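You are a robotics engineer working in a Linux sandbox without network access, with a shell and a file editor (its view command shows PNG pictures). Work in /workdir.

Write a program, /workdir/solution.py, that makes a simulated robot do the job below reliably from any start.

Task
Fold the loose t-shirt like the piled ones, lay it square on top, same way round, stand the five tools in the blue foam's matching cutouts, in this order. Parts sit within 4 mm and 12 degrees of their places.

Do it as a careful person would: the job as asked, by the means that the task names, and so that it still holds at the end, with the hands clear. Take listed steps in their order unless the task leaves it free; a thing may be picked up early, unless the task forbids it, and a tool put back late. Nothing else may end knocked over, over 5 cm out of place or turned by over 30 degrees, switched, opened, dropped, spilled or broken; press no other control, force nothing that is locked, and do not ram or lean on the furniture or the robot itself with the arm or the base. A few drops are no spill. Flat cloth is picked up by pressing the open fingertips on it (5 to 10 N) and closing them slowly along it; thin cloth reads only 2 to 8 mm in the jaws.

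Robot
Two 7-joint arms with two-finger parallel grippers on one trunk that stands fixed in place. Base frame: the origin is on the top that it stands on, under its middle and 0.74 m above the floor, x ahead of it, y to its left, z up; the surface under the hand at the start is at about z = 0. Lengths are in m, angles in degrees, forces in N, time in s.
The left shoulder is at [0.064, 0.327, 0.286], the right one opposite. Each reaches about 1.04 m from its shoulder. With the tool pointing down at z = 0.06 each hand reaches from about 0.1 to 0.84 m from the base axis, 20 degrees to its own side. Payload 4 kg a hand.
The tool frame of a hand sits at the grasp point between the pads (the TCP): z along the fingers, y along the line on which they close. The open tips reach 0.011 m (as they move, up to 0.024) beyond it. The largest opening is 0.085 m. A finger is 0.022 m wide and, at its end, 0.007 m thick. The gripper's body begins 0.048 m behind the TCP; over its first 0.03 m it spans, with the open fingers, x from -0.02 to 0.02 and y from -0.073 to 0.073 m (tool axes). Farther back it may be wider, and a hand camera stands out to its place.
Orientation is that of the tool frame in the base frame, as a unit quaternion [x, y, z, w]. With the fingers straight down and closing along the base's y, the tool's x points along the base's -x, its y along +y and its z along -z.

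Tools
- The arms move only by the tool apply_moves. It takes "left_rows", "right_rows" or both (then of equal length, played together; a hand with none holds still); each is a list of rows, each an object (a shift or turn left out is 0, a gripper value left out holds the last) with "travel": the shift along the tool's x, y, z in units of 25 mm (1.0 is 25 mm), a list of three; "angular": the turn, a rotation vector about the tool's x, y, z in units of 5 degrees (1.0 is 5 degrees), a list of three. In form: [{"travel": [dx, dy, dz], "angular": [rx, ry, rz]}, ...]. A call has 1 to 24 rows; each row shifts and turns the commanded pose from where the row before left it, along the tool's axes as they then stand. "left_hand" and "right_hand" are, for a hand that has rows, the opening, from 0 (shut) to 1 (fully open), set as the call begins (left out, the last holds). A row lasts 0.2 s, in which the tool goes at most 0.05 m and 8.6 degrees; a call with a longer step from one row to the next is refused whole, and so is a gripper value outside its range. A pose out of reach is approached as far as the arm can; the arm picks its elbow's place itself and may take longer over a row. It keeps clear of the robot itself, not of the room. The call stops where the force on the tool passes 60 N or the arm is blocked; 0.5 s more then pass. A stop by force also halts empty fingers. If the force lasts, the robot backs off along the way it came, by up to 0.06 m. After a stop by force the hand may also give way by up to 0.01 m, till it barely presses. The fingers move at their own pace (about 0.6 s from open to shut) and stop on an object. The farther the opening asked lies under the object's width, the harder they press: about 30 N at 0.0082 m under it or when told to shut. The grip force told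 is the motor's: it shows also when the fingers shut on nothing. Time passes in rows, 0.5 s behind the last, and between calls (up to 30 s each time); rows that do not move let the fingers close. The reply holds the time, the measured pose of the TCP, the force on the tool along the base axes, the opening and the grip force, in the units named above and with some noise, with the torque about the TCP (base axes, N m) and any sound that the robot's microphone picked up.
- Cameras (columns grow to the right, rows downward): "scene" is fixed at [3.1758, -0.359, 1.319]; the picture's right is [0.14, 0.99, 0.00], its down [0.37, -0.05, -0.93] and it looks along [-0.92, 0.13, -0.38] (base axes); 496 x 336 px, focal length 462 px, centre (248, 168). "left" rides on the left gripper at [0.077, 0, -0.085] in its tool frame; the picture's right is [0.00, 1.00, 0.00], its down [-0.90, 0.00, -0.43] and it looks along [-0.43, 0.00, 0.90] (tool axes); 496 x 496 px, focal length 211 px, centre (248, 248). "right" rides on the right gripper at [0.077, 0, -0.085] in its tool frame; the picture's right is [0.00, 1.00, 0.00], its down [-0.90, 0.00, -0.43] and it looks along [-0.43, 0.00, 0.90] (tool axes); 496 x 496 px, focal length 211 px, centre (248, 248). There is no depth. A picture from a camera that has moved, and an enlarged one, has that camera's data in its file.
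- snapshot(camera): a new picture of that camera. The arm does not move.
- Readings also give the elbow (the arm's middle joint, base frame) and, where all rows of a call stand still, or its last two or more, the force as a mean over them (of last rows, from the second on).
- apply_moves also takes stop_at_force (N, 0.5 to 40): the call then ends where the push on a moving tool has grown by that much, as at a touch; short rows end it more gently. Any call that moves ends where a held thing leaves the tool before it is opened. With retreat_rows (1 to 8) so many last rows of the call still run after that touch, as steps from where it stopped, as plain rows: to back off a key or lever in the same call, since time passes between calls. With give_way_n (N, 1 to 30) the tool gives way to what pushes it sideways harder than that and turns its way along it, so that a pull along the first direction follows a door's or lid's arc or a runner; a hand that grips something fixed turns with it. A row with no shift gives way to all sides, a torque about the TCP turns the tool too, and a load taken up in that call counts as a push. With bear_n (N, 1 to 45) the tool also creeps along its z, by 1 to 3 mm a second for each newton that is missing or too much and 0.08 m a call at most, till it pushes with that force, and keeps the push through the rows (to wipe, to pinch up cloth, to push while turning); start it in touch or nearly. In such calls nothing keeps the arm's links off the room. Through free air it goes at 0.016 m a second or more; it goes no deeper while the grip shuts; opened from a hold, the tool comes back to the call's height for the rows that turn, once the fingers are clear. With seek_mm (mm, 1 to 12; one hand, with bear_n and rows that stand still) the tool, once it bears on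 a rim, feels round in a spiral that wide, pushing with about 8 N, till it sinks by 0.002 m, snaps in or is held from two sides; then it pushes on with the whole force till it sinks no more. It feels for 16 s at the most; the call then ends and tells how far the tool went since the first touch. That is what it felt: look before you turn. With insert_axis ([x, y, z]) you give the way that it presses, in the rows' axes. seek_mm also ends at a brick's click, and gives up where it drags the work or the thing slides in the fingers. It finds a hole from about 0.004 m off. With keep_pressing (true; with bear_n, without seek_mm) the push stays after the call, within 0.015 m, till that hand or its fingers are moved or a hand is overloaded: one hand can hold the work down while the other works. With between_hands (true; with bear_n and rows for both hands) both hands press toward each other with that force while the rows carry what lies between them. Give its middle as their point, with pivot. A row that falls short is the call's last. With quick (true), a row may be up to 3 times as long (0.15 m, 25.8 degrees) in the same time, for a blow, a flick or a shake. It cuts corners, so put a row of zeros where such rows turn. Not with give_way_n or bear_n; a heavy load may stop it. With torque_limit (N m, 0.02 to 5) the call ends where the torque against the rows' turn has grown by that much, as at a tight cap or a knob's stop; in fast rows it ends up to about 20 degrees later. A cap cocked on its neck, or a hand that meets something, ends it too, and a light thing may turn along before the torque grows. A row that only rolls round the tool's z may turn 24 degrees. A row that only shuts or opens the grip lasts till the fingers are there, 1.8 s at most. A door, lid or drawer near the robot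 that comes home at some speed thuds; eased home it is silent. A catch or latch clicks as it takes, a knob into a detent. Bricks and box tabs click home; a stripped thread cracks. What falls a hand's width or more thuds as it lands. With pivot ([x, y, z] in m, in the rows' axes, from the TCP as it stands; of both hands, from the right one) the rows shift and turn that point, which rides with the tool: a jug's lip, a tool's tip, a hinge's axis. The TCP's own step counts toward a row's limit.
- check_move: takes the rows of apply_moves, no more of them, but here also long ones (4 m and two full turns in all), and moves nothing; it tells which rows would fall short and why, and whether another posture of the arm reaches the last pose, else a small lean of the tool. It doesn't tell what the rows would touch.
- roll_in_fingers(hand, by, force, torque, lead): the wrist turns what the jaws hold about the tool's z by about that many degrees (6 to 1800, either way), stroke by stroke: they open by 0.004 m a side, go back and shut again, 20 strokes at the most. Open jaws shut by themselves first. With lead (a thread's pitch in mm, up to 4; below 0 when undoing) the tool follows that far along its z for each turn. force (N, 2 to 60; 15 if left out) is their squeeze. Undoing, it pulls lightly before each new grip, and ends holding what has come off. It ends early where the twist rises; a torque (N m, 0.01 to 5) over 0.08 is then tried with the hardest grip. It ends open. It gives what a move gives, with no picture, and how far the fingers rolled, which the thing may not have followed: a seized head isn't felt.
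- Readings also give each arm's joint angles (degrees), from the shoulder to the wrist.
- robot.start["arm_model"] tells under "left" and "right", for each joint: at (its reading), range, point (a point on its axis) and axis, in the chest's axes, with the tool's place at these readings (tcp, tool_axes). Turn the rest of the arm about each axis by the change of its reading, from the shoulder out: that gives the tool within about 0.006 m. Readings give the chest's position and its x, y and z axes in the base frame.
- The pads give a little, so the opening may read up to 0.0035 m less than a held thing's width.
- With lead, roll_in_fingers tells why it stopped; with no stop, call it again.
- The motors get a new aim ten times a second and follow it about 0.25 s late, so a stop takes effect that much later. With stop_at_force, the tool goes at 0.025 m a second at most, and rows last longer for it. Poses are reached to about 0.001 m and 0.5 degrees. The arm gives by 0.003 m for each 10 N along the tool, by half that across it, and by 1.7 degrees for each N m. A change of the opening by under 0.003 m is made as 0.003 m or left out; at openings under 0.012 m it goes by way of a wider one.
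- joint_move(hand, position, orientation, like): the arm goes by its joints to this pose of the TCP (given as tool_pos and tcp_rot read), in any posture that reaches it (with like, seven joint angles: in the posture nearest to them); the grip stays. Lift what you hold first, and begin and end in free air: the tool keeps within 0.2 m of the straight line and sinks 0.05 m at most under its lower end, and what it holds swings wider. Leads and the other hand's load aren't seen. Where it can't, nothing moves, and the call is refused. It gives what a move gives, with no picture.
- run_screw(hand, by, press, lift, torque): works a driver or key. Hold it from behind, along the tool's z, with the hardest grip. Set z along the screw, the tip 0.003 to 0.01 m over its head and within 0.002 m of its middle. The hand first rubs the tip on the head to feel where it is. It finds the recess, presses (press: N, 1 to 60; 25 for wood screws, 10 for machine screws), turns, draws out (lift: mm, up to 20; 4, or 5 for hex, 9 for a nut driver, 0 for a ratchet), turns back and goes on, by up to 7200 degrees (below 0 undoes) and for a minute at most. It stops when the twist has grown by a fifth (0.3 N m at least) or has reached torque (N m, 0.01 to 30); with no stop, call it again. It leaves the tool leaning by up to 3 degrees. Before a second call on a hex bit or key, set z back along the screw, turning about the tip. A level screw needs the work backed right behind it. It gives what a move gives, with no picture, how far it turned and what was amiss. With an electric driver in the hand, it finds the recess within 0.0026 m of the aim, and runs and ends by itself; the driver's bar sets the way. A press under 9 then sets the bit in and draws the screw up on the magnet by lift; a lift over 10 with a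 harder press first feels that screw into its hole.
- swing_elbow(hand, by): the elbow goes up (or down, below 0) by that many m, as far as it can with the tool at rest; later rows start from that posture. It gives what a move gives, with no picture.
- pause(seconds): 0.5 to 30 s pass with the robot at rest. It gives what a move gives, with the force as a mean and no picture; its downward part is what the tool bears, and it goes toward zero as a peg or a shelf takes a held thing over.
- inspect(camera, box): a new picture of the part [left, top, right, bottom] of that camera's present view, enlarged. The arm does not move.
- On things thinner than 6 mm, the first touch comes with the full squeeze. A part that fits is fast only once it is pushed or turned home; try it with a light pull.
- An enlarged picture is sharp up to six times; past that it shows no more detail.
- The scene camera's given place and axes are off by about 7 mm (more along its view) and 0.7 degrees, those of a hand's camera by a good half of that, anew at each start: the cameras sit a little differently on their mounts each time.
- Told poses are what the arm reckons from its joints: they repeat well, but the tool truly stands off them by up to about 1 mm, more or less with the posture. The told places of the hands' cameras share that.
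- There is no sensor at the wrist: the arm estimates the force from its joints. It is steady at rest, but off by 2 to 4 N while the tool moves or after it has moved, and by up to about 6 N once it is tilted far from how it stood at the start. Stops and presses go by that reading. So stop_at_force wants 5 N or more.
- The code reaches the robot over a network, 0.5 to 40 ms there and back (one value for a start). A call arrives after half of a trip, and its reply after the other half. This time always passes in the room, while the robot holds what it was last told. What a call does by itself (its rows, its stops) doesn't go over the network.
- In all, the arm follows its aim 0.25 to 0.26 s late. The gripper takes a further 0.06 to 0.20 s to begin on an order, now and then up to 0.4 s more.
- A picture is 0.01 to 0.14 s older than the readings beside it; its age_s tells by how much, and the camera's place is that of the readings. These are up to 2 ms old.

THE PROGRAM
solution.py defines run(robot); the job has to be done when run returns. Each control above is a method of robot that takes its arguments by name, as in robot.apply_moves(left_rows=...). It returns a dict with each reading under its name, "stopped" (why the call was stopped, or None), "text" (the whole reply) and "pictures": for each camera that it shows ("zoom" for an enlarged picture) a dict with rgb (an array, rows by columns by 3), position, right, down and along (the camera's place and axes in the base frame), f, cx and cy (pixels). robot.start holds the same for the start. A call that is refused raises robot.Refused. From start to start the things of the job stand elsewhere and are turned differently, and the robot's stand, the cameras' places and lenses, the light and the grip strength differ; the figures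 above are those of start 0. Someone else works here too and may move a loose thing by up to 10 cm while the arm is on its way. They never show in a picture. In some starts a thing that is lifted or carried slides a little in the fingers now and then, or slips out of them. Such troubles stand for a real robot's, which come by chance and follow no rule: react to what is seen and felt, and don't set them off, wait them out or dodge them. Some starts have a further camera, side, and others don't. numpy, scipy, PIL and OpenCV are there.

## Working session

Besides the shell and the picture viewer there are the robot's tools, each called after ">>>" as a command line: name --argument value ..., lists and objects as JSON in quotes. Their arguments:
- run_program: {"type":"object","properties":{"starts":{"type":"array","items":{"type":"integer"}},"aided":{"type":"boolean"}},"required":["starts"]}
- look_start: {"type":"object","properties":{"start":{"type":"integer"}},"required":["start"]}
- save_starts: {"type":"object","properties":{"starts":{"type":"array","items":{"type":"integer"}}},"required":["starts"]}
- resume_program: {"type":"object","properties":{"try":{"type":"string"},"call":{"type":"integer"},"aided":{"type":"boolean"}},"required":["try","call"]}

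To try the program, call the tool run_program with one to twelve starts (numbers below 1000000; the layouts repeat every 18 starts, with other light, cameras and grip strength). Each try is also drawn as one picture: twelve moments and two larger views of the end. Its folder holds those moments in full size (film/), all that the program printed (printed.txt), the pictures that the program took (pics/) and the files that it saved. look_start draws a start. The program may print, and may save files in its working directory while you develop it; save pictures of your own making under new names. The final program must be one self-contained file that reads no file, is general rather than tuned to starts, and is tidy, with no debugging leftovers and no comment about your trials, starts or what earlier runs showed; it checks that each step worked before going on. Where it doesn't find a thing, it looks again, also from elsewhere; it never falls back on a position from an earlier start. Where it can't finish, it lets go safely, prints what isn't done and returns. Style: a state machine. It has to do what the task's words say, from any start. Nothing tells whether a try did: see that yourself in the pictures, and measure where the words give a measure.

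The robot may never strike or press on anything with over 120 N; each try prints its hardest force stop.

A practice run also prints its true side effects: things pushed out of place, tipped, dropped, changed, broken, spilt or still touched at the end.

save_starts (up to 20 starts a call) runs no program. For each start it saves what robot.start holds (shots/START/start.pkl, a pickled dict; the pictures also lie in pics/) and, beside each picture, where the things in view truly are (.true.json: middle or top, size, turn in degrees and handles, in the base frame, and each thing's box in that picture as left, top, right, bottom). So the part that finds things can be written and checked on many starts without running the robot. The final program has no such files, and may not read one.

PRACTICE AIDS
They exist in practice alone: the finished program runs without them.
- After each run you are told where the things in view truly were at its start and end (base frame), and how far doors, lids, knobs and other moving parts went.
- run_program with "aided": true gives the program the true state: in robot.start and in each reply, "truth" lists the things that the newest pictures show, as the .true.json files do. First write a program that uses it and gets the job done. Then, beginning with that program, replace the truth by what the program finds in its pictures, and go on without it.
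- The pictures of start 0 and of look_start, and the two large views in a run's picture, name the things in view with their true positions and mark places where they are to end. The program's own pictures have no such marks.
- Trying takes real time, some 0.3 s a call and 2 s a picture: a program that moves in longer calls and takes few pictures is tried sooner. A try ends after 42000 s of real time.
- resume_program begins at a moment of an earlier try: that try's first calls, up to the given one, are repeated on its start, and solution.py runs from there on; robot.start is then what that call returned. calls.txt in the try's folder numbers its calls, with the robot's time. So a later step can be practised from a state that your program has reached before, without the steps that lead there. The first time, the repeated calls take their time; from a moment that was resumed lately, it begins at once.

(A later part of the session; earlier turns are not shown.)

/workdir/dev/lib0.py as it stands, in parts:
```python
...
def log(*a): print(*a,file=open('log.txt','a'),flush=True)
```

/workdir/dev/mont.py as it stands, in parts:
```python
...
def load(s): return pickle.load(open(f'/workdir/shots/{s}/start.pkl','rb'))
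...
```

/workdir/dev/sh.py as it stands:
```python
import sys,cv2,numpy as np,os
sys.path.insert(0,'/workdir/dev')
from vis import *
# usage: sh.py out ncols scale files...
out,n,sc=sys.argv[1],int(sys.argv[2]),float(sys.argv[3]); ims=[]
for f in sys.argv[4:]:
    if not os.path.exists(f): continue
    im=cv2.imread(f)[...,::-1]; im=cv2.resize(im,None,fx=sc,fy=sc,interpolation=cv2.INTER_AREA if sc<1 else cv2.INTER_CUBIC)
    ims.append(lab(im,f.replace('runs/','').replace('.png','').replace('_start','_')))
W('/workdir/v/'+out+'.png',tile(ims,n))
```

>>> run_program --starts '[0,1,3,7,13,14]' --aided true

```text
start 0: the program ran to its end; ended at 180 s after 161 calls; force stops 0; side effects: none; picture: runs/011_start0/film.png
truly, at the start (base frame, m): crew t-shirt middle [0.321, 0.264, 0.014], its own corners (two of the hem, then the upper outer ends) [[0.545, 0.089, 0.002], [0.534, 0.462, 0.002], [0.201, 0.527, 0.009], [0.228, 0.046, 0.002]], the middle of its top edge [0.18, 0.267, 0.002], 43% lying open; earplug jar middle [0.512, -0.211, 0.029], turned -73.0 degrees; pocket tape middle [0.372, -0.279, 0.017], turned -153.0 degrees; pocket level middle [0.533, 0.0, 0.017], turned -116.0 degrees; lockout padlock middle [0.523, 0.572, 0.038], turned -47.0 degrees; penlight middle [0.568, 0.453, 0.036], turned -56.0 degrees; tool foam middle [0.31, -0.105, 0.011], turned 90.0 degrees
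truly, at the end (base frame, m): crew t-shirt middle [0.321, 0.264, 0.014], its own corners (two of the hem, then the upper outer ends) [[0.545, 0.089, 0.002], [0.534, 0.462, 0.002], [0.201, 0.527, 0.009], [0.228, 0.046, 0.002]], the middle of its top edge [0.18, 0.267, 0.002], 43% lying open; earplug jar middle [0.277, -0.159, 0.037], turned -72.0 degrees; pocket tape middle [0.278, -0.06, 0.025], turned -90.0 degrees; pocket level middle [0.355, -0.069, 0.025], turned -90.0 degrees; lockout padlock middle [0.356, -0.165, 0.046], turned -90.0 degrees; penlight middle [0.289, -0.115, 0.034], turned -88.0 degrees; folded crew t-shirt middle [0.24, 0.748, 0.029], turned 100.0 degrees; folded crew t-shirt middle [0.234, 0.742, 0.009], turned 97.0 degrees; tool foam middle [0.31, -0.105, 0.011], turned 90.0 degrees
  STOPPED  stopped in row 7 (right hand): the force on the tool changed by as much as was asked; the commanded pose now lies on the row's line, as far along as the tool got
  STOPPED  stopped in row 7 (right hand): the force on the tool changed by as much as was asked; the commanded pose now lies on the row's line, as far along as the tool got
  STOPPED  stopped in row 7 (right hand): the force on the tool changed by as much as was asked; the commanded pose now lies on the row's line, as far along as the tool got
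  STOPPED  stopped in row 4 (left hand): the force on the tool changed by as much as was asked; the commanded pose now lies on the row's line, as far along as the tool got
  STOPPED  stopped in row 7 (left hand): the force on the tool changed by as much as was asked; the commanded pose now lies on the row's line, as far along as the tool got

start 1: the program ran to its end; ended at 190 s after 161 calls; force stops 0; side effects: none; picture: runs/011_start1/film.png
truly, at the start (base frame, m): crew t-shirt middle [0.29, 0.254, 0.014], its own corners (two of the hem, then the upper outer ends) [[0.511, 0.074, 0.002], [0.508, 0.447, 0.002], [0.176, 0.519, 0.009], [0.19, 0.04, 0.002]], the middle of its top edge [0.15, 0.26, 0.002], 43% lying open; earplug jar middle [0.517, 0.015, 0.029], turned 106.0 degrees; pocket tape middle [0.437, -0.173, 0.017], turned -29.0 degrees; pocket level middle [0.53, -0.127, 0.017], turned 63.0 degrees; lockout padlock middle [0.52, 0.694, 0.038], turned 84.0 degrees; penlight middle [0.449, 0.565, 0.036], turned -87.0 degrees; tool foam middle [0.31, -0.105, 0.011], turned 90.0 degrees; folded crew t-shirt middle [0.184, 0.75, 0.029], turned 107.0 degrees; folded crew t-shirt middle [0.18, 0.757, 0.009], turned 105.0 degrees
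truly, at the end (base frame, m): crew t-shirt middle [0.29, 0.254, 0.014], its own corners (two of the hem, then the upper outer ends) [[0.511, 0.074, 0.002], [0.508, 0.447, 0.002], [0.176, 0.519, 0.009], [0.19, 0.04, 0.002]], the middle of its top edge [0.15, 0.26, 0.002], 43% lying open; earplug jar middle [0.275, -0.16, 0.037], turned 105.0 degrees; pocket tape middle [0.278, -0.059, 0.025], turned 90.0 degrees; pocket level middle [0.356, -0.07, 0.025], turned 90.0 degrees; lockout padlock middle [0.355, -0.178, 0.04], turned -90.0 degrees; penlight middle [0.319, -0.118, 0.044], turned -78.0 degrees; folded crew t-shirt middle [0.16, 0.766, 0.029], turned 115.0 degrees; folded crew t-shirt middle [0.155, 0.776, 0.009], turned 112.0 degrees; tool foam middle [0.31, -0.105, 0.011], turned 90.0 degrees
  STOPPED  stopped in row 7 (right hand): the force on the tool changed by as much as was asked; the commanded pose now lies on the row's line, as far along as the tool got
  STOPPED  stopped in row 7 (right hand): the force on the tool changed by as much as was asked; the commanded pose now lies on the row's line, as far along as the tool got
  STOPPED  stopped in row 5 (right hand): the force on the tool changed by as much as was asked; the commanded pose now lies on the row's line, as far along as the tool got
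  STOPPED  stopped in row 8 (left hand): the force on the tool changed by as much as was asked; the commanded pose now lies on the row's line, as far along as the tool got
  STOPPED  stopped in row 3 (left hand): the force on the tool changed by as much as was asked; the commanded pose now lies on the row's line, as far along as the tool got

start 3: the program crashed; ended at 79 s after 65 calls; force stops 0; side effects: ck plugs on the floor; picture: runs/011_start3/film.png
truly, at the start (base frame, m): crew t-shirt middle [0.305, 0.265, 0.014], its own corners (two of the hem, then the upper outer ends) [[0.529, 0.09, 0.002], [0.519, 0.462, 0.002], [0.186, 0.528, 0.009], [0.21, 0.049, 0.002]], the middle of its top edge [0.165, 0.269, 0.002], 43% lying open; earplug jar middle [0.505, -0.003, 0.029], turned -124.0 degrees; pocket tape middle [0.441, -0.139, 0.017], turned -144.0 degrees; pocket level middle [0.491, -0.251, 0.017], turned -78.0 degrees; lockout padlock middle [0.526, 0.75, 0.038], turned 37.0 degrees; penlight middle [0.553, 0.56, 0.036], turned -159.0 degrees; tool foam middle [0.31, -0.105, 0.011], turned 90.0 degrees; folded crew t-shirt middle [0.252, 0.723, 0.029], turned 97.0 degrees; folded crew t-shirt middle [0.248, 0.724, 0.009], turned 94.0 degrees
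truly, at the end (base frame, m): crew t-shirt middle [0.305, 0.265, 0.014], its own corners (two of the hem, then the upper outer ends) [[0.529, 0.09, 0.002], [0.519, 0.462, 0.002], [0.186, 0.528, 0.009], [0.21, 0.049, 0.002]], the middle of its top edge [0.165, 0.269, 0.002], 43% lying open; earplug jar middle [1.346, -0.692, -0.718], turned 54.0 degrees; pocket tape middle [0.278, -0.06, 0.025], turned -90.0 degrees; pocket level middle [0.356, -0.074, 0.032], turned 90.0 degrees; lockout padlock middle [0.526, 0.75, 0.038], turned 37.0 degrees; penlight middle [0.553, 0.56, 0.036], turned -159.0 degrees; tool foam middle [0.31, -0.105, 0.011], turned 90.0 degrees
  STOPPED  stopped in row 4 (right hand): the force on the tool changed by as much as was asked; the commanded pose now lies on the row's line, as far along as the tool got
  STOPPED  stopped in row 7 (right hand): the force on the tool changed by as much as was asked; the commanded pose now lies on the row's line, as far along as the tool got
Traceback (most recent call last):
  File "solution.py", line 290, in run
    run_way(b,[{h:(p+A(0,0,.14),cc(t,p))}],step=.048,hands={h:1}); q=shot(b,h,f'{tag}{k}_above'); t=T[nm]=(things(b,nm) or [t])[0]
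    ~~~~~~~^^^^^^^^^^^^^^^^^^^^^^^^^^^^^^^^^^^^^^^^^^^^^^^^^^^^^^
  File "solution.py", line 197, in run_way
    rep=b.note(b.r.apply_moves(**a,**kw),tag)
               ~~~~~~~~~~~~~~~^^^^^^^^^^
Refused: row 18 steps farther than a row can; nothing moved

start 7: the program ran to its end; ended at 193 s after 172 calls; force stops 0; side effects: none; picture: runs/011_start7/film.png
truly, at the start (base frame, m): crew t-shirt middle [0.296, 0.257, 0.014], its own corners (two of the hem, then the upper outer ends) [[0.525, 0.089, 0.002], [0.504, 0.461, 0.002], [0.17, 0.517, 0.009], [0.207, 0.039, 0.002]], the middle of its top edge [0.155, 0.257, 0.002], 42% lying open; earplug jar middle [0.428, -0.117, 0.029], turned 90.0 degrees; pocket tape middle [0.445, -0.213, 0.017], turned 85.0 degrees; pocket level middle [0.538, -0.21, 0.017], turned 75.0 degrees; lockout padlock middle [0.491, 0.652, 0.038], turned -177.0 degrees; penlight middle [0.526, 0.58, 0.036], turned -131.0 degrees; tool foam middle [0.31, -0.105, 0.011], turned 90.0 degrees
truly, at the end (base frame, m): crew t-shirt middle [0.296, 0.257, 0.014], its own corners (two of the hem, then the upper outer ends) [[0.525, 0.089, 0.002], [0.504, 0.461, 0.002], [0.17, 0.517, 0.009], [0.207, 0.039, 0.002]], the middle of its top edge [0.155, 0.257, 0.002], 42% lying open; earplug jar middle [0.277, -0.159, 0.037], turned 89.0 degrees; pocket tape middle [0.278, -0.06, 0.025], turned 90.0 degrees; pocket level middle [0.355, -0.068, 0.025], turned 90.0 degrees; lockout padlock middle [0.356, -0.165, 0.046], turned 90.0 degrees; penlight middle [0.318, -0.115, 0.044], turned -135.0 degrees; folded crew t-shirt middle [0.155, 0.774, 0.029], turned 89.0 degrees; folded crew t-shirt middle [0.146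, 0.781, 0.009], turned 85.0 degrees; tool foam middle [0.31, -0.105, 0.011], turned 90.0 degrees
  STOPPED  stopped in row 7 (right hand): the force on the tool changed by as much as was asked; the commanded pose now lies on the row's line, as far along as the tool got
  STOPPED  stopped in row 7 (right hand): the force on the tool changed by as much as was asked; the commanded pose now lies on the row's line, as far along as the tool got
  STOPPED  stopped in row 7 (right hand): the force on the tool changed by as much as was asked; the commanded pose now lies on the row's line, as far along as the tool got
  STOPPED  stopped in row 5 (left hand): the force on the tool changed by as much as was asked; the commanded pose now lies on the row's line, as far along as the tool got
  STOPPED  stopped in row 8 (left hand): the force on the tool changed by as much as was asked; the commanded pose now lies on the row's line, as far along as the tool got

start 13: the program ran to its end; ended at 186 s after 163 calls; force stops 0; side effects: none; picture: runs/011_start13/film.png
truly, at the start (base frame, m): crew t-shirt middle [0.321, 0.264, 0.014], its own corners (two of the hem, then the upper outer ends) [[0.545, 0.089, 0.002], [0.534, 0.462, 0.002], [0.201, 0.527, 0.009], [0.228, 0.047, 0.002]], the middle of its top edge [0.18, 0.267, 0.002], 43% lying open; earplug jar middle [0.526, -0.016, 0.029], turned -36.0 degrees; pocket tape middle [0.434, -0.145, 0.017], turned -72.0 degrees; pocket level middle [0.463, -0.017, 0.017], turned 82.0 degrees; lockout padlock middle [0.478, 0.505, 0.038], turned 67.0 degrees; penlight middle [0.552, 0.534, 0.036], turned 32.0 degrees; tool foam middle [0.31, -0.105, 0.011], turned 90.0 degrees
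truly, at the end (base frame, m): crew t-shirt middle [0.321, 0.264, 0.014], its own corners (two of the hem, then the upper outer ends) [[0.545, 0.089, 0.002], [0.534, 0.462, 0.002], [0.201, 0.527, 0.009], [0.228, 0.047, 0.002]], the middle of its top edge [0.18, 0.267, 0.002], 43% lying open; earplug jar middle [0.277, -0.16, 0.037], turned -36.0 degrees; pocket tape middle [0.279, -0.059, 0.025], turned -90.0 degrees; pocket level middle [0.355, -0.069, 0.025], turned 90.0 degrees; lockout padlock middle [0.356, -0.166, 0.046], turned -90.0 degrees; penlight middle [0.318, -0.117, 0.044], turned 32.0 degrees; folded crew t-shirt middle [0.161, 0.742, 0.029], turned 109.0 degrees; folded crew t-shirt middle [0.156, 0.744, 0.009], turned 106.0 degrees; tool foam middle [0.31, -0.105, 0.011], turned 90.0 degrees
  STOPPED  stopped in row 7 (right hand): the force on the tool changed by as much as was asked; the commanded pose now lies on the row's line, as far along as the tool got
  STOPPED  stopped in row 7 (right hand): the force on the tool changed by as much as was asked; the commanded pose now lies on the row's line, as far along as the tool got
  STOPPED  stopped in row 7 (right hand): the force on the tool changed by as much as was asked; the commanded pose now lies on the row's line, as far along as the tool got
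  STOPPED  stopped in row 8 (left hand): the force on the tool changed by as much as was asked; the commanded pose now lies on the row's line, as far along as the tool got
  STOPPED  stopped in row 7 (left hand): the force on the tool changed by as much as was asked; the commanded pose now lies on the row's line, as far along as the tool got

start 14: the program ran to its end; ended at 199 s after 161 calls; force stops 0; side effects: none; picture: runs/011_start14/film.png
truly, at the start (base frame, m): crew t-shirt middle [0.346, 0.255, 0.014], its own corners (two of the hem, then the upper outer ends) [[0.578, 0.09, 0.002], [0.552, 0.461, 0.002], [0.216, 0.513, 0.009], [0.261, 0.035, 0.002]], the middle of its top edge [0.206, 0.253, 0.002], 43% lying open; earplug jar middle [0.443, -0.061, 0.029], turned -67.0 degrees; pocket tape middle [0.507, -0.203, 0.017], turned 142.0 degrees; pocket level middle [0.33, -0.29, 0.017], turned 54.0 degrees; lockout padlock middle [0.547, 0.753, 0.038], turned -163.0 degrees; penlight middle [0.574, 0.635, 0.036], turned 110.0 degrees; tool foam middle [0.31, -0.105, 0.011], turned 90.0 degrees; folded crew t-shirt middle [0.275, 0.765, 0.029], turned 101.0 degrees; folded crew t-shirt middle [0.271, 0.765, 0.009], turned 98.0 degrees
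truly, at the end (base frame, m): crew t-shirt middle [0.346, 0.255, 0.014], its own corners (two of the hem, then the upper outer ends) [[0.578, 0.09, 0.002], [0.552, 0.461, 0.002], [0.216, 0.513, 0.009], [0.261, 0.035, 0.002]], the middle of its top edge [0.206, 0.253, 0.002], 43% lying open; earplug jar middle [0.276, -0.159, 0.037], turned -67.0 degrees; pocket tape middle [0.278, -0.059, 0.025], turned -90.0 degrees; pocket level middle [0.355, -0.068, 0.025], turned 90.0 degrees; lockout padlock middle [0.356, -0.163, 0.046], turned 90.0 degrees; penlight middle [0.319, -0.116, 0.044], turned 110.0 degrees; folded crew t-shirt middle [0.248, 0.776, 0.029], turned 110.0 degrees; folded crew t-shirt middle [0.243, 0.779, 0.009], turned 107.0 degrees; tool foam middle [0.31, -0.104, 0.011], turned 90.0 degrees
  STOPPED  stopped in row 8 (right hand): the force on the tool changed by as much as was asked; the commanded pose now lies on the row's line, as far along as the tool got
  STOPPED  stopped in row 7 (right hand): the force on the tool changed by as much as was asked; the commanded pose now lies on the row's line, as far along as the tool got
  STOPPED  stopped in row 7 (right hand): the force on the tool changed by as much as was asked; the commanded pose now lies on the row's line, as far along as the tool got
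  STOPPED  stopped in row 7 (left hand): the force on the tool changed by as much as was asked; the commanded pose now lies on the row's line, as far along as the tool got
  STOPPED  stopped in row 4 (left hand): the force on the tool changed by as much as was asked; the commanded pose now lies on the row's line, as far along as the tool got
```

```bash
cd /workdir; for s in 0 1 3 7 13 14; do echo == $s; python3 - <<E
import re
for l in open('runs/011_start$s/log.txt'):
    l=l.rstrip()
    if l.startswith('[') and '| l' in l:
        m=re.match(r'\[(\d+)\] (.*?) t=([\d.]+).*\| l (\[.*?\]) g([\d.]+) F(\[.*?\]) gf([\d.]+).*\| r (\[.*?\]) g([\d.]+) F(\[.*?\]) gf([\d.]+)',l)
        if 'lift' in m[2] or 'carried' in m[2]: print('  ',m[2],m[5],m[9],end=';')
        else: print('\n',m[2],m[3],'gaps',m[5],m[9],end=' ')
    elif l.startswith('floor'): print('floor',round(float(l.split()[1]),4),end=' ')
    elif "'centre'" in l:
        m=re.search(r"'centre': (\[.*?\]).*?'yaw': ([-\d.]+), 'tilt': (\d+)",l); print(m[1],m[2],m[3],end=' ')
E
echo; done
```

```text
== 0

 level shut 38.4 gaps 85.3 18.0 [0.533, 0.001, 0.017] -116.0 0    lift 0.01 85.3 18.0;   lift 0.03 85.3 18.0;   lift 0.06 85.3 18.0;   lift 0.1 85.3 18.0;   carried 85.3 18.0;[0.354, -0.069, 0.044] -90.0 0 
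 down 46.4 gaps 85.3 18.0 floor 0.0078 [0.355, -0.069, 0.025] -90.0 0 [0.355, -0.069, 0.025] -90.0 0 
 tape shut 53.9 gaps 85.3 50.0 [0.371, -0.279, 0.017] -153.0 0    lift 0.01 85.3 50.0;   lift 0.03 85.3 50.0;   lift 0.06 85.3 50.0;   lift 0.1 85.3 50.0;   carried 85.3 50.0;[0.278, -0.061, 0.045] -90.0 0 
 down 62.7 gaps 85.3 50.0 floor 0.0076 [0.278, -0.06, 0.025] -90.0 0 [0.278, -0.06, 0.025] -90.0 0 
 jar shut 70.7 gaps 85.3 42.3 [0.512, -0.21, 0.029] -73.0 0    lift 0.01 85.3 42.3;   lift 0.03 85.3 42.3;   lift 0.06 85.3 42.3;   lift 0.1 85.3 42.3;   carried 85.3 42.3;[0.277, -0.16, 0.056] -72.0 0 
 down 78.8 gaps 85.3 42.3 floor 0.0086 [0.277, -0.159, 0.037] -72.0 0 [0.277, -0.159, 0.037] -72.0 0 
 penlight shut 107.6 gaps 24.0 85.3 [0.568, 0.455, 0.036] -55.0 0    lift 0.01 24.0 85.3;   lift 0.03 24.0 85.3;   lift 0.06 24.0 85.3;   lift 0.1 24.0 85.3;   carried 24.0 85.3;[0.32, -0.117, 0.064] -55.0 0 
 down 117.3 gaps 24.0 85.3 floor 0.0213 [0.32, -0.117, 0.058] -55.0 0 [0.289, -0.115, 0.034] -88.0 90 
 padlock shut 127.4 gaps 22.0 85.3 [0.524, 0.573, 0.038] -47.0 0    lift 0.01 22.0 85.3;   lift 0.03 22.0 85.3;   lift 0.06 22.0 85.3;   lift 0.1 22.0 85.3;   carried 22.0 85.3;[0.355, -0.165, 0.066] -90.0 0 
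 down 138.0 gaps 22.0 85.3 floor 0.0081 [0.356, -0.165, 0.046] -90.0 0 [0.356, -0.165, 0.046] -90.0 0 
== 1

 level shut 38.6 gaps 85.1 17.9 [0.53, -0.127, 0.017] 63.0 0    lift 0.01 85.1 17.9;   lift 0.03 85.1 17.9;   lift 0.06 85.1 17.9;   lift 0.1 85.1 17.9;   carried 85.1 17.9;[0.356, -0.07, 0.044] 90.0 0 
 down 46.4 gaps 85.1 17.9 floor 0.0087 [0.356, -0.07, 0.025] 90.0 0 [0.356, -0.07, 0.025] 90.0 0 
 tape shut 55.7 gaps 85.1 49.9 [0.437, -0.173, 0.017] -29.0 0    lift 0.01 85.1 49.9;   lift 0.03 85.1 49.9;   lift 0.06 85.1 49.9;   lift 0.1 85.1 49.9;   carried 85.1 49.9;[0.278, -0.059, 0.045] 90.0 0 
 down 65.7 gaps 85.1 49.9 floor 0.0086 [0.278, -0.06, 0.025] 90.0 0 [0.278, -0.059, 0.025] 90.0 0 
 jar shut 73.6 gaps 85.1 42.3 [0.517, 0.015, 0.029] 105.0 0    lift 0.01 85.1 42.3;   lift 0.03 85.1 42.3;   lift 0.06 85.1 42.3;   lift 0.1 85.1 42.3;   carried 85.1 42.3;[0.275, -0.161, 0.05] 105.0 0 
 down 82.0 gaps 85.1 42.3 floor 0.0145 [0.275, -0.16, 0.037] 105.0 0 [0.275, -0.16, 0.037] 105.0 0 
 penlight shut 109.6 gaps 23.9 85.1 [0.449, 0.564, 0.036] -87.0 0    lift 0.01 23.9 85.1;   lift 0.03 23.9 85.1;   lift 0.06 23.9 85.1;   lift 0.1 23.9 85.1;   carried 23.2 85.1;[0.319, -0.117, 0.064] -78.0 0 
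 down 121.8 gaps 23.2 85.1 floor 0.008 [0.319, -0.118, 0.044] -78.0 0 [0.319, -0.118, 0.044] -78.0 0 
 padlock shut 133.0 gaps 22.1 85.1 [0.521, 0.694, 0.038] 84.0 0    lift 0.01 22.1 85.1;   lift 0.03 22.1 85.1;   lift 0.06 22.1 85.1;   lift 0.1 22.1 85.1;   carried 22.1 85.1;[0.354, -0.162, 0.06] -90.0 0 
 down 145.4 gaps 22.1 85.1 floor 0.027 [0.355, -0.162, 0.06] -90.0 1 [0.355, -0.178, 0.04] -90.0 68 
== 3

 level shut 41.4 gaps 85.1 18.0 [0.49, -0.251, 0.017] -78.0 0    lift 0.01 85.1 18.0;   lift 0.03 85.1 18.0;   lift 0.06 85.1 18.0;   lift 0.1 85.1 18.0;   carried 85.1 18.0;[0.355, -0.072, 0.044] 90.0 1 
 down 52.2 gaps 85.1 18.0 floor 0.0215 [0.355, -0.072, 0.038] 90.0 1 [0.356, -0.074, 0.032] 90.0 9 
 tape shut 59.5 gaps 85.1 49.9 [0.441, -0.139, 0.017] -144.0 0    lift 0.01 85.1 49.9;   lift 0.03 85.1 49.9;   lift 0.06 85.1 49.9;   lift 0.1 85.1 49.9;   carried 85.1 49.9;[0.278, -0.06, 0.045] -90.0 0 
 down 68.2 gaps 85.1 49.9 floor 0.0081 [0.278, -0.06, 0.025] -90.0 0 [0.278, -0.06, 0.025] -90.0 0 
 jar shut 76.1 gaps 85.1 0.0 [1.349, -0.677, -0.709] 62.0 65 [1.346, -0.692, -0.718] 54.0 89 
== 7

 level shut 40.6 gaps 85.1 0.0 [0.525, -0.125, 0.017] 89.0 0 [0.525, -0.125, 0.017] 89.0 0 
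 level shut 47.7 gaps 85.1 18.2 [0.525, -0.125, 0.017] 89.0 0    lift 0.01 85.1 18.2;   lift 0.03 85.1 18.2;   lift 0.06 85.1 18.2;   lift 0.1 85.1 18.2;   carried 85.1 18.2;[0.355, -0.069, 0.045] 90.0 0 
 down 55.9 gaps 85.1 18.2 floor 0.0081 [0.355, -0.068, 0.025] 90.0 0 [0.355, -0.068, 0.025] 90.0 0 
 tape shut 62.9 gaps 85.1 50.2 [0.444, -0.213, 0.017] 85.0 0    lift 0.01 85.1 50.2;   lift 0.03 85.1 50.2;   lift 0.06 85.1 50.2;   lift 0.1 85.1 50.2;   carried 85.1 50.2;[0.278, -0.06, 0.046] 90.0 0 
 down 70.9 gaps 85.1 50.2 floor 0.0078 [0.278, -0.06, 0.025] 90.0 0 [0.278, -0.06, 0.025] 90.0 0 
 jar shut 79.0 gaps 85.1 43.6 [0.428, -0.118, 0.029] 89.0 0    lift 0.01 85.1 43.6;   lift 0.03 85.1 43.6;   lift 0.06 85.1 43.6;   lift 0.1 85.1 43.6;   carried 85.1 43.6;[0.277, -0.159, 0.056] 89.0 0 
 down 87.1 gaps 85.1 43.6 floor 0.0078 [0.277, -0.159, 0.037] 89.0 0 [0.277, -0.159, 0.037] 89.0 0 
 penlight shut 116.0 gaps 23.1 85.1 [0.526, 0.582, 0.036] -133.0 0    lift 0.01 23.1 85.1;   lift 0.03 23.1 85.1;   lift 0.06 23.1 85.1;   lift 0.1 23.1 85.1;   carried 23.1 85.1;[0.318, -0.116, 0.056] -135.0 0 
 down 127.4 gaps 23.1 85.1 floor 0.0162 [0.318, -0.115, 0.044] -135.0 0 [0.318, -0.115, 0.044] -135.0 0 
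 padlock shut 137.8 gaps 22.1 85.1 [0.491, 0.653, 0.038] -177.0 0    lift 0.01 22.1 85.1;   lift 0.03 22.1 85.1;   lift 0.06 22.1 85.1;   lift 0.1 22.1 85.1;   carried 22.1 85.1;[0.355, -0.165, 0.067] 90.0 0 
 down 149.0 gaps 22.1 85.1 floor 0.0073 [0.356, -0.166, 0.046] 90.0 0 [0.356, -0.165, 0.046] 90.0 0 
== 13

 level shut 39.0 gaps 85.1 17.9 [0.464, -0.017, 0.017] 82.0 0    lift 0.01 85.1 17.9;   lift 0.03 85.1 17.9;   lift 0.06 85.1 17.9;   lift 0.1 85.1 17.9;   carried 85.1 17.9;[0.354, -0.07, 0.043] 90.0 1 
 down 46.7 gaps 85.1 17.9 floor 0.009 [0.355, -0.069, 0.025] 90.0 1 [0.355, -0.069, 0.025] 90.0 0 
 tape shut 53.1 gaps 85.1 49.9 [0.435, -0.145, 0.017] -72.0 0    lift 0.01 85.1 49.9;   lift 0.03 85.1 49.9;   lift 0.06 85.1 49.9;   lift 0.1 85.1 49.9;   carried 85.1 49.9;[0.278, -0.059, 0.043] -90.0 0 
 down 61.0 gaps 85.1 49.9 floor 0.0084 [0.279, -0.058, 0.025] -90.0 0 [0.279, -0.058, 0.025] -90.0 0 
 jar shut 69.2 gaps 85.1 43.2 [0.526, -0.016, 0.029] -36.0 0    lift 0.01 85.1 43.2;   lift 0.03 85.1 43.2;   lift 0.06 85.1 43.2;   lift 0.1 85.1 43.2;   carried 85.1 43.2;[0.277, -0.16, 0.056] -36.0 0 
 down 77.8 gaps 85.1 43.2 floor 0.0087 [0.277, -0.16, 0.037] -36.0 0 [0.277, -0.16, 0.037] -36.0 0 
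 penlight shut 106.5 gaps 24.0 85.1 [0.552, 0.535, 0.036] 32.0 0    lift 0.01 24.0 85.1;   lift 0.03 24.0 85.1;   lift 0.06 24.0 85.1;   lift 0.1 24.0 85.1;   carried 24.0 85.1;[0.318, -0.117, 0.064] 32.0 1 
 down 117.3 gaps 24.0 85.1 floor 0.0082 [0.319, -0.117, 0.044] 32.0 1 [0.318, -0.117, 0.044] 32.0 0 
 padlock shut 126.9 gaps 22.1 85.1 [0.479, 0.505, 0.038] 67.0 0    lift 0.01 22.1 85.1;   lift 0.03 22.1 85.1;   lift 0.06 22.1 85.1;   lift 0.1 22.1 85.1;   carried 22.1 85.1;[0.356, -0.166, 0.065] -90.0 0 
 down 137.8 gaps 22.1 85.1 floor 0.0102 [0.356, -0.166, 0.046] -90.0 0 [0.356, -0.166, 0.046] -90.0 0 
== 14

 level shut 40.2 gaps 85.1 18.1 [0.33, -0.29, 0.017] 55.0 1    lift 0.01 85.1 18.1;   lift 0.03 85.1 18.1;   lift 0.06 85.1 18.1;   lift 0.1 85.1 18.1;   carried 85.1 18.1;[0.355, -0.069, 0.046] 90.0 1 
 down 49.9 gaps 85.1 18.1 floor 0.008 [0.355, -0.068, 0.025] 90.0 0 [0.355, -0.068, 0.025] 90.0 0 
 tape shut 59.5 gaps 85.1 50.0 [0.508, -0.203, 0.017] 142.0 0    lift 0.01 85.1 50.0;   lift 0.03 85.1 50.0;   lift 0.06 85.1 50.0;   lift 0.1 85.1 50.0;   carried 85.1 50.0;[0.278, -0.06, 0.045] -90.0 0 
 down 71.8 gaps 85.1 50.0 floor 0.0085 [0.278, -0.06, 0.025] -90.0 0 [0.278, -0.06, 0.025] -90.0 0 
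 jar shut 81.9 gaps 85.1 43.1 [0.443, -0.061, 0.029] -67.0 0    lift 0.01 85.1 43.1;   lift 0.03 85.1 43.1;   lift 0.06 85.1 43.1;   lift 0.1 85.1 43.1;   carried 85.1 43.1;[0.275, -0.16, 0.055] -67.0 0 
 down 91.7 gaps 85.1 43.1 floor 0.0095 [0.276, -0.159, 0.037] -67.0 0 [0.276, -0.159, 0.037] -67.0 0 
 penlight shut 120.5 gaps 23.6 85.1 [0.574, 0.636, 0.036] 110.0 0    lift 0.01 23.6 85.1;   lift 0.03 23.6 85.1;   lift 0.06 23.6 85.1;   lift 0.1 23.6 85.1;   carried 23.6 85.1;[0.319, -0.117, 0.063] 109.0 0 
 down 133.2 gaps 23.6 85.1 floor 0.0085 [0.319, -0.117, 0.044] 109.0 0 [0.319, -0.117, 0.044] 110.0 0 
 padlock shut 143.1 gaps 22.0 85.1 [0.547, 0.752, 0.038] -163.0 0    lift 0.01 22.0 85.1;   lift 0.03 22.0 85.1;   lift 0.06 22.0 85.1;   lift 0.1 22.0 85.1;   carried 22.0 85.1;[0.356, -0.163, 0.066] 90.0 0 
 down 155.3 gaps 22.0 85.1 floor 0.0208 [0.356, -0.163, 0.059] 90.0 0 [0.356, -0.163, 0.046] 90.0 0 
```

```bash
cd /workdir; for s in 0 1 7; do echo == $s; grep -E "^before|^  step|^  tip" runs/011_start$s/log.txt; done
```

```text
== 0
before rear single -.11 [([0.273, 0.726, 0.029], 94.0), ([0.269, 0.729, 0.009], 92.0)]
  tip [0.0847 0.6127 0.0055] [-0.9 -0.4 -0.7]
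  step [([0.273, 0.726, 0.029], 94.0), ([0.269, 0.729, 0.009], 92.0)]
  tip [0.1097 0.613  0.0058] [-1.4 -1.2  0.5]
  step [([0.285, 0.731, 0.029], 96.0), ([0.272, 0.731, 0.009], 92.0)]
  tip [0.1339 0.6141 0.0055] [-2.1 -1.2 -0.5]
  step [([0.303, 0.741, 0.029], 99.0), ([0.291, 0.736, 0.009], 95.0)]
before rear two +.08 [([0.303, 0.741, 0.029], 99.0), ([0.291, 0.736, 0.009], 95.0)]
  tip [ 0.0975  0.7987 -0.007 ] [ 0.5 -1.  -1.5]
  step [([0.303, 0.741, 0.029], 99.0), ([0.291, 0.736, 0.009], 95.0)]
  tip [ 0.1216  0.8019 -0.0067] [-1.8 -0.8 -1.5]
  step [([0.326, 0.74, 0.029], 98.0), ([0.313, 0.737, 0.009], 94.0)]
  tip [ 0.1457  0.8038 -0.0066] [-2.2 -1.4 -0.3]
  step [([0.35, 0.74, 0.029], 97.0), ([0.337, 0.737, 0.009], 93.0)]
before side single [([0.35, 0.74, 0.029], 97.0), ([0.337, 0.737, 0.009], 93.0)]
  tip [0.494  0.5941 0.0044] [ 0.4 -1.4 -0.8]
  step [([0.35, 0.74, 0.029], 97.0), ([0.337, 0.737, 0.009], 93.0)]
  tip [0.4936 0.6112 0.0046] [-0.2 -1.  -0.8]
  step [([0.346, 0.747, 0.029], 99.0), ([0.334, 0.742, 0.009], 95.0)]
  tip [0.4917 0.6295 0.0047] [ 0.4 -2.6 -0.9]
  step [([0.34, 0.757, 0.029], 102.0), ([0.328, 0.752, 0.009], 98.0)]
before far two [([0.34, 0.757, 0.029], 102.0), ([0.328, 0.752, 0.009], 98.0)]
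  tip [ 0.5034  0.7767 -0.0051] [ 3.4  0.5 -0.2]
  step [([0.307, 0.755, 0.029], 101.0), ([0.3, 0.75, 0.009], 98.0)]
  tip [ 0.4706  0.7723 -0.0042] [4.5 0.1 2.7]
  step [([0.274, 0.752, 0.029], 101.0), ([0.268, 0.746, 0.009], 98.0)]
  tip [ 0.4367  0.7673 -0.0034] [3.9 0.4 3.3]
  step [([0.24, 0.748, 0.029], 100.0), ([0.234, 0.742, 0.009], 97.0)]
== 1
before rear single -.11 [([0.184, 0.75, 0.029], 107.0), ([0.18, 0.757, 0.009], 105.0)]
  tip [0.028  0.6038 0.0054] [ 0.5 -0.3 -1. ]
  step [([0.184, 0.75, 0.029], 107.0), ([0.18, 0.757, 0.009], 105.0)]
  tip [0.0523 0.6097 0.0052] [-0.5 -0.6 -0.2]
  step [([0.198, 0.762, 0.029], 110.0), ([0.188, 0.764, 0.009], 106.0)]
  tip [0.0757 0.6167 0.0054] [-0.9  0.2  0. ]
  step [([0.215, 0.776, 0.029], 112.0), ([0.205, 0.78, 0.009], 108.0)]
before rear two +.08 [([0.215, 0.776, 0.029], 112.0), ([0.205, 0.78, 0.009], 108.0)]
  tip [ 0.0033  0.7983 -0.0078] [-1.7 -0.9  0.4]
  step [([0.221, 0.777, 0.029], 112.0), ([0.21, 0.781, 0.009], 108.0)]
  tip [ 0.0265  0.8059 -0.0077] [-0.2  1.1  0.1]
  step [([0.245, 0.781, 0.029], 111.0), ([0.234, 0.784, 0.009], 107.0)]
  tip [ 0.0491  0.813  -0.0078] [-1.   0.4  0.4]
  step [([0.267, 0.784, 0.029], 110.0), ([0.256, 0.786, 0.009], 106.0)]
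before side single [([0.267, 0.784, 0.029], 110.0), ([0.256, 0.786, 0.009], 106.0)]
  tip [0.4412 0.6822 0.0038] [-0.3 -0.3 -0.4]
  step [([0.267, 0.785, 0.029], 110.0), ([0.255, 0.787, 0.009], 106.0)]
  tip [0.4365 0.6996 0.0043] [ 1.3 -1.1  0.1]
  step [([0.258, 0.794, 0.029], 113.0), ([0.247, 0.799, 0.009], 109.0)]
  tip [0.4312 0.7172 0.0046] [ 1.  -1.3  0.7]
  step [([0.25, 0.802, 0.029], 116.0), ([0.24, 0.81, 0.009], 112.0)]
before far two [([0.25, 0.802, 0.029], 116.0), ([0.24, 0.81, 0.009], 112.0)]
  tip [ 0.4031  0.8754 -0.0067] [-0.2  0.4 -0.3]
  step [([0.223, 0.793, 0.029], 115.0), ([0.218, 0.802, 0.009], 112.0)]
  tip [ 0.3719  0.8628 -0.0068] [ 1.   0.6 -0.2]
  step [([0.192, 0.779, 0.029], 115.0), ([0.187, 0.789, 0.009], 112.0)]
  tip [ 0.3404  0.8498 -0.0066] [ 2.4 -0.7  0.9]
  step [([0.16, 0.766, 0.029], 115.0), ([0.156, 0.776, 0.009], 112.0)]
== 7
before rear single -.11 [([0.185, 0.75, 0.029], 80.0), ([0.183, 0.758, 0.009], 77.0)]
  tip [-0.0237  0.6935  0.0049] [-1.2  0.   1.3]
  step [([0.185, 0.75, 0.029], 80.0), ([0.183, 0.758, 0.009], 77.0)]
  tip [0.0011 0.6879 0.0056] [-3.3  0.   1.6]
  step [([0.202, 0.753, 0.029], 82.0), ([0.191, 0.76, 0.009], 78.0)]
  tip [0.0244 0.6822 0.0056] [-1.8  0.8  0.9]
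  step [([0.223, 0.757, 0.029], 84.0), ([0.21, 0.767, 0.009], 80.0)]
before rear two +.08 [([0.223, 0.757, 0.029], 84.0), ([0.21, 0.767, 0.009], 80.0)]
  tip [ 0.0403  0.8776 -0.0073] [-0.5  0.4  0.9]
  step [([0.223, 0.757, 0.029], 84.0), ([0.21, 0.767, 0.009], 80.0)]
  tip [ 0.0648  0.8742 -0.0075] [-2.3 -0.3  0.2]
  step [([0.245, 0.75, 0.029], 83.0), ([0.233, 0.758, 0.009], 79.0)]
  tip [ 0.0889  0.8691 -0.0073] [-1.5  1.1  0.3]
  step [([0.268, 0.742, 0.029], 82.0), ([0.256, 0.749, 0.009], 78.0)]
before side single [([0.268, 0.742, 0.029], 82.0), ([0.256, 0.749, 0.009], 78.0)]
  tip [0.3725 0.5716 0.0057] [-0.4 -3.   0.7]
  step [([0.268, 0.743, 0.029], 82.0), ([0.256, 0.751, 0.009], 79.0)]
  tip [0.3758 0.5891 0.0064] [-0.8 -2.5  2.8]
  step [([0.265, 0.755, 0.029], 85.0), ([0.251, 0.766, 0.009], 82.0)]
  tip [0.3799 0.6067 0.006 ] [-0.8 -1.8  2. ]
  step [([0.262, 0.766, 0.029], 89.0), ([0.247, 0.775, 0.009], 85.0)]
before far two [([0.262, 0.766, 0.029], 89.0), ([0.247, 0.775, 0.009], 85.0)]
  tip [ 0.4221  0.7595 -0.0075] [ 1.5 -0.6  1.4]
  step [([0.225, 0.769, 0.029], 88.0), ([0.216, 0.776, 0.009], 85.0)]
  tip [ 0.3865  0.7618 -0.007 ] [1.  1.4 1.9]
  step [([0.189, 0.77, 0.029], 89.0), ([0.18, 0.777, 0.009], 85.0)]
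  tip [ 0.3525  0.7659 -0.0075] [1.3 0.8 1.6]
  step [([0.155, 0.774, 0.029], 89.0), ([0.146, 0.781, 0.009], 85.0)]
```

```bash
cd /workdir; for s in 3; do for n in jar0_above jar0_zoom jar0_open jar0_shut; do python3 -c "
import json;d=json.load(open('runs/011_start$s/$n.json'));print('$n',d['pos'],d['gap'],[(t['centre'],t['tilt']) for t in d['truth'] if 'jar' in t['name']])"; done; done; for n in level0_above level0_zoom level0_open; do python3 -c "
import json;d=json.load(open('runs/011_start7/$n.json'));print('$n',d['pos'],d['gap'],[(t['centre'],t['tilt']) for t in d['truth'] if 'level' in t['name']])"; done; sed -n 52,66p runs/011_start3/calls.txt; ls runs/011_start3/film; python3 dev/sh.py a 4 0.9 runs/011_start3/{jar0_above,jar0_zoom,jar0_open,jar0_shut}.png runs/011_start7/{level0_above,level0_zoom,level0_open,level1_above}.png
```

```text
jar0_above [0.5058, -0.0045, 0.1628] 0.0851 [([0.505, -0.003, 0.029], 0)]
jar0_zoom [0.5058, -0.0045, 0.1628] 0.0851 [([0.505, -0.003, 0.029], 0)]
jar0_open [0.5051, -0.0015, 0.0544] 0.0693 [([0.602, -0.068, 0.02], 83)]
jar0_shut [0.5048, -0.0019, 0.0546] 0.0 [([1.349, -0.677, -0.709], 65)]
level0_above [0.5383, -0.2112, 0.1634] 0.0851 [([0.538, -0.21, 0.017], 0)]
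level0_zoom [0.5383, -0.2112, 0.1634] 0.0851 [([0.538, -0.21, 0.017], 0)]
level0_open [0.5376, -0.2092, 0.0457] 0.0429 [([0.525, -0.125, 0.017], 0)]
52 69.3 s apply_moves
53 70.5 s apply_moves
54 70.5 s snapshot
55 73.4 s apply_moves
56 73.4 s snapshot
57 73.5 s inspect
58 74.7 s apply_moves
59 74.7 s snapshot
60 76.1 s apply_moves
61 76.1 s snapshot
62 77.4 s apply_moves
63 78.6 s apply_moves
64 78.6 s snapshot
00_0s.png
01_9s.png
02_18s.png
03_29s.png
04_35s.png
05_40s.png
06_50s.png
07_56s.png
08_62s.png
09_73s.png
10_79s.png
11_79s.png
```

View /workdir/v/a.png

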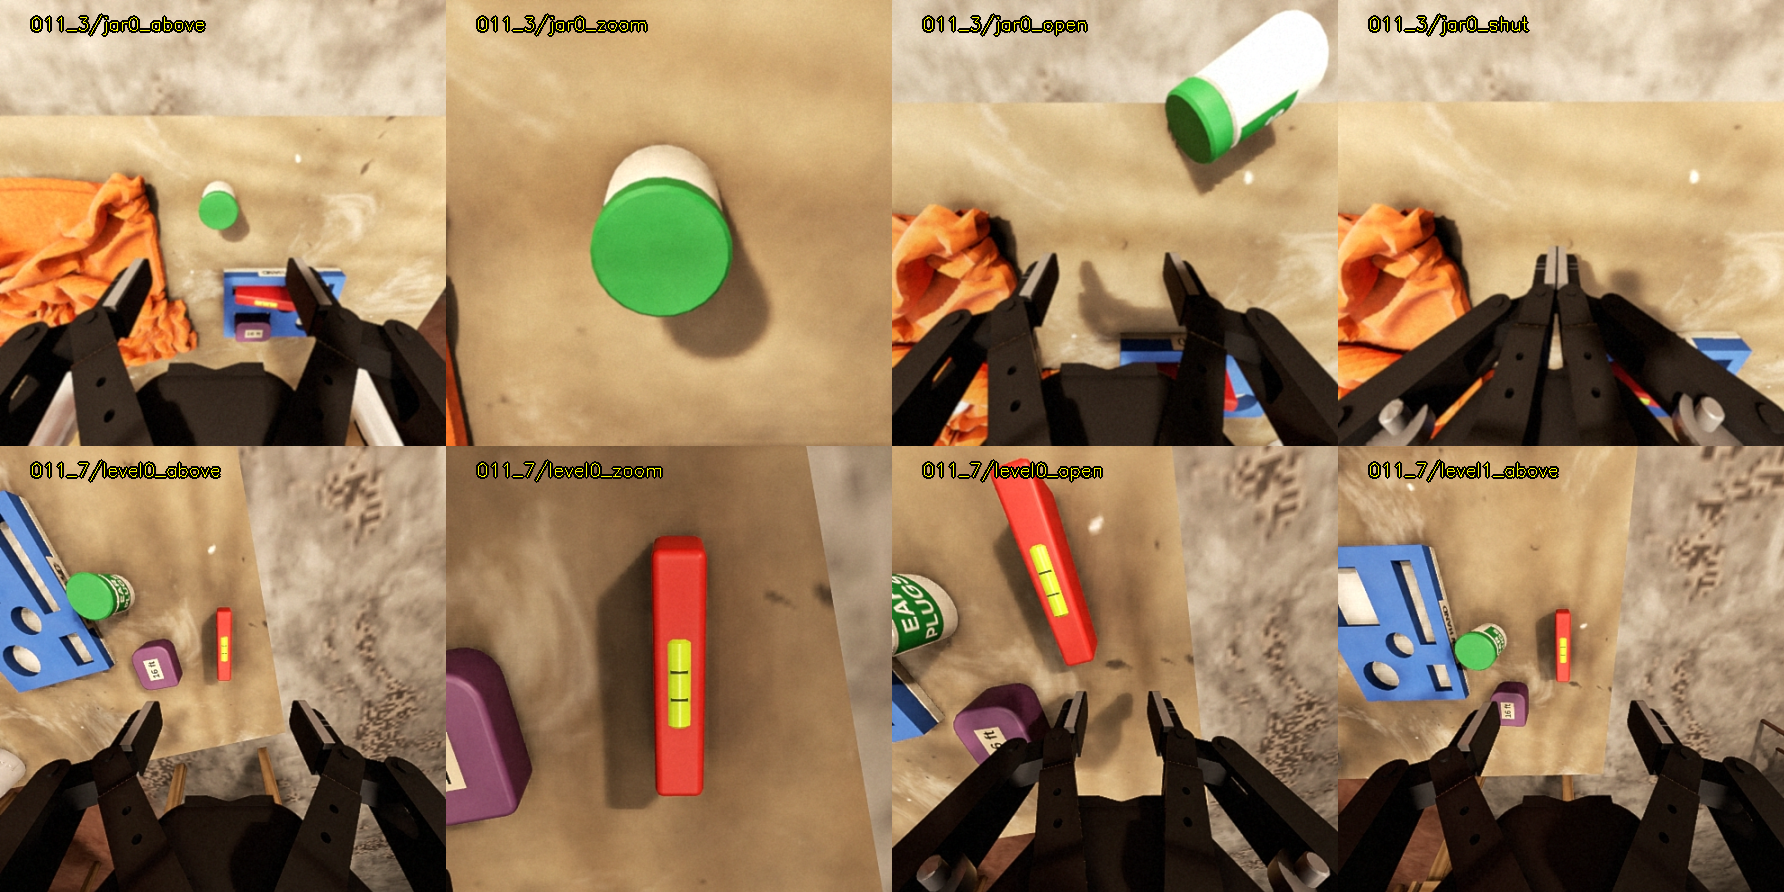

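```bash
cd /workdir; R=runs/011_start1; python3 dev/sh.py a 5 0.8 $R/{level,tape,jar,penlight,padlock}0_zoom.png $R/{level,tape,jar,penlight,padlock}0_open.png $R/{level,tape,jar,penlight,padlock}0_over.png $R/calr{0,1,2,3}.png $R/fulll.png
```

```text
(no output)
```

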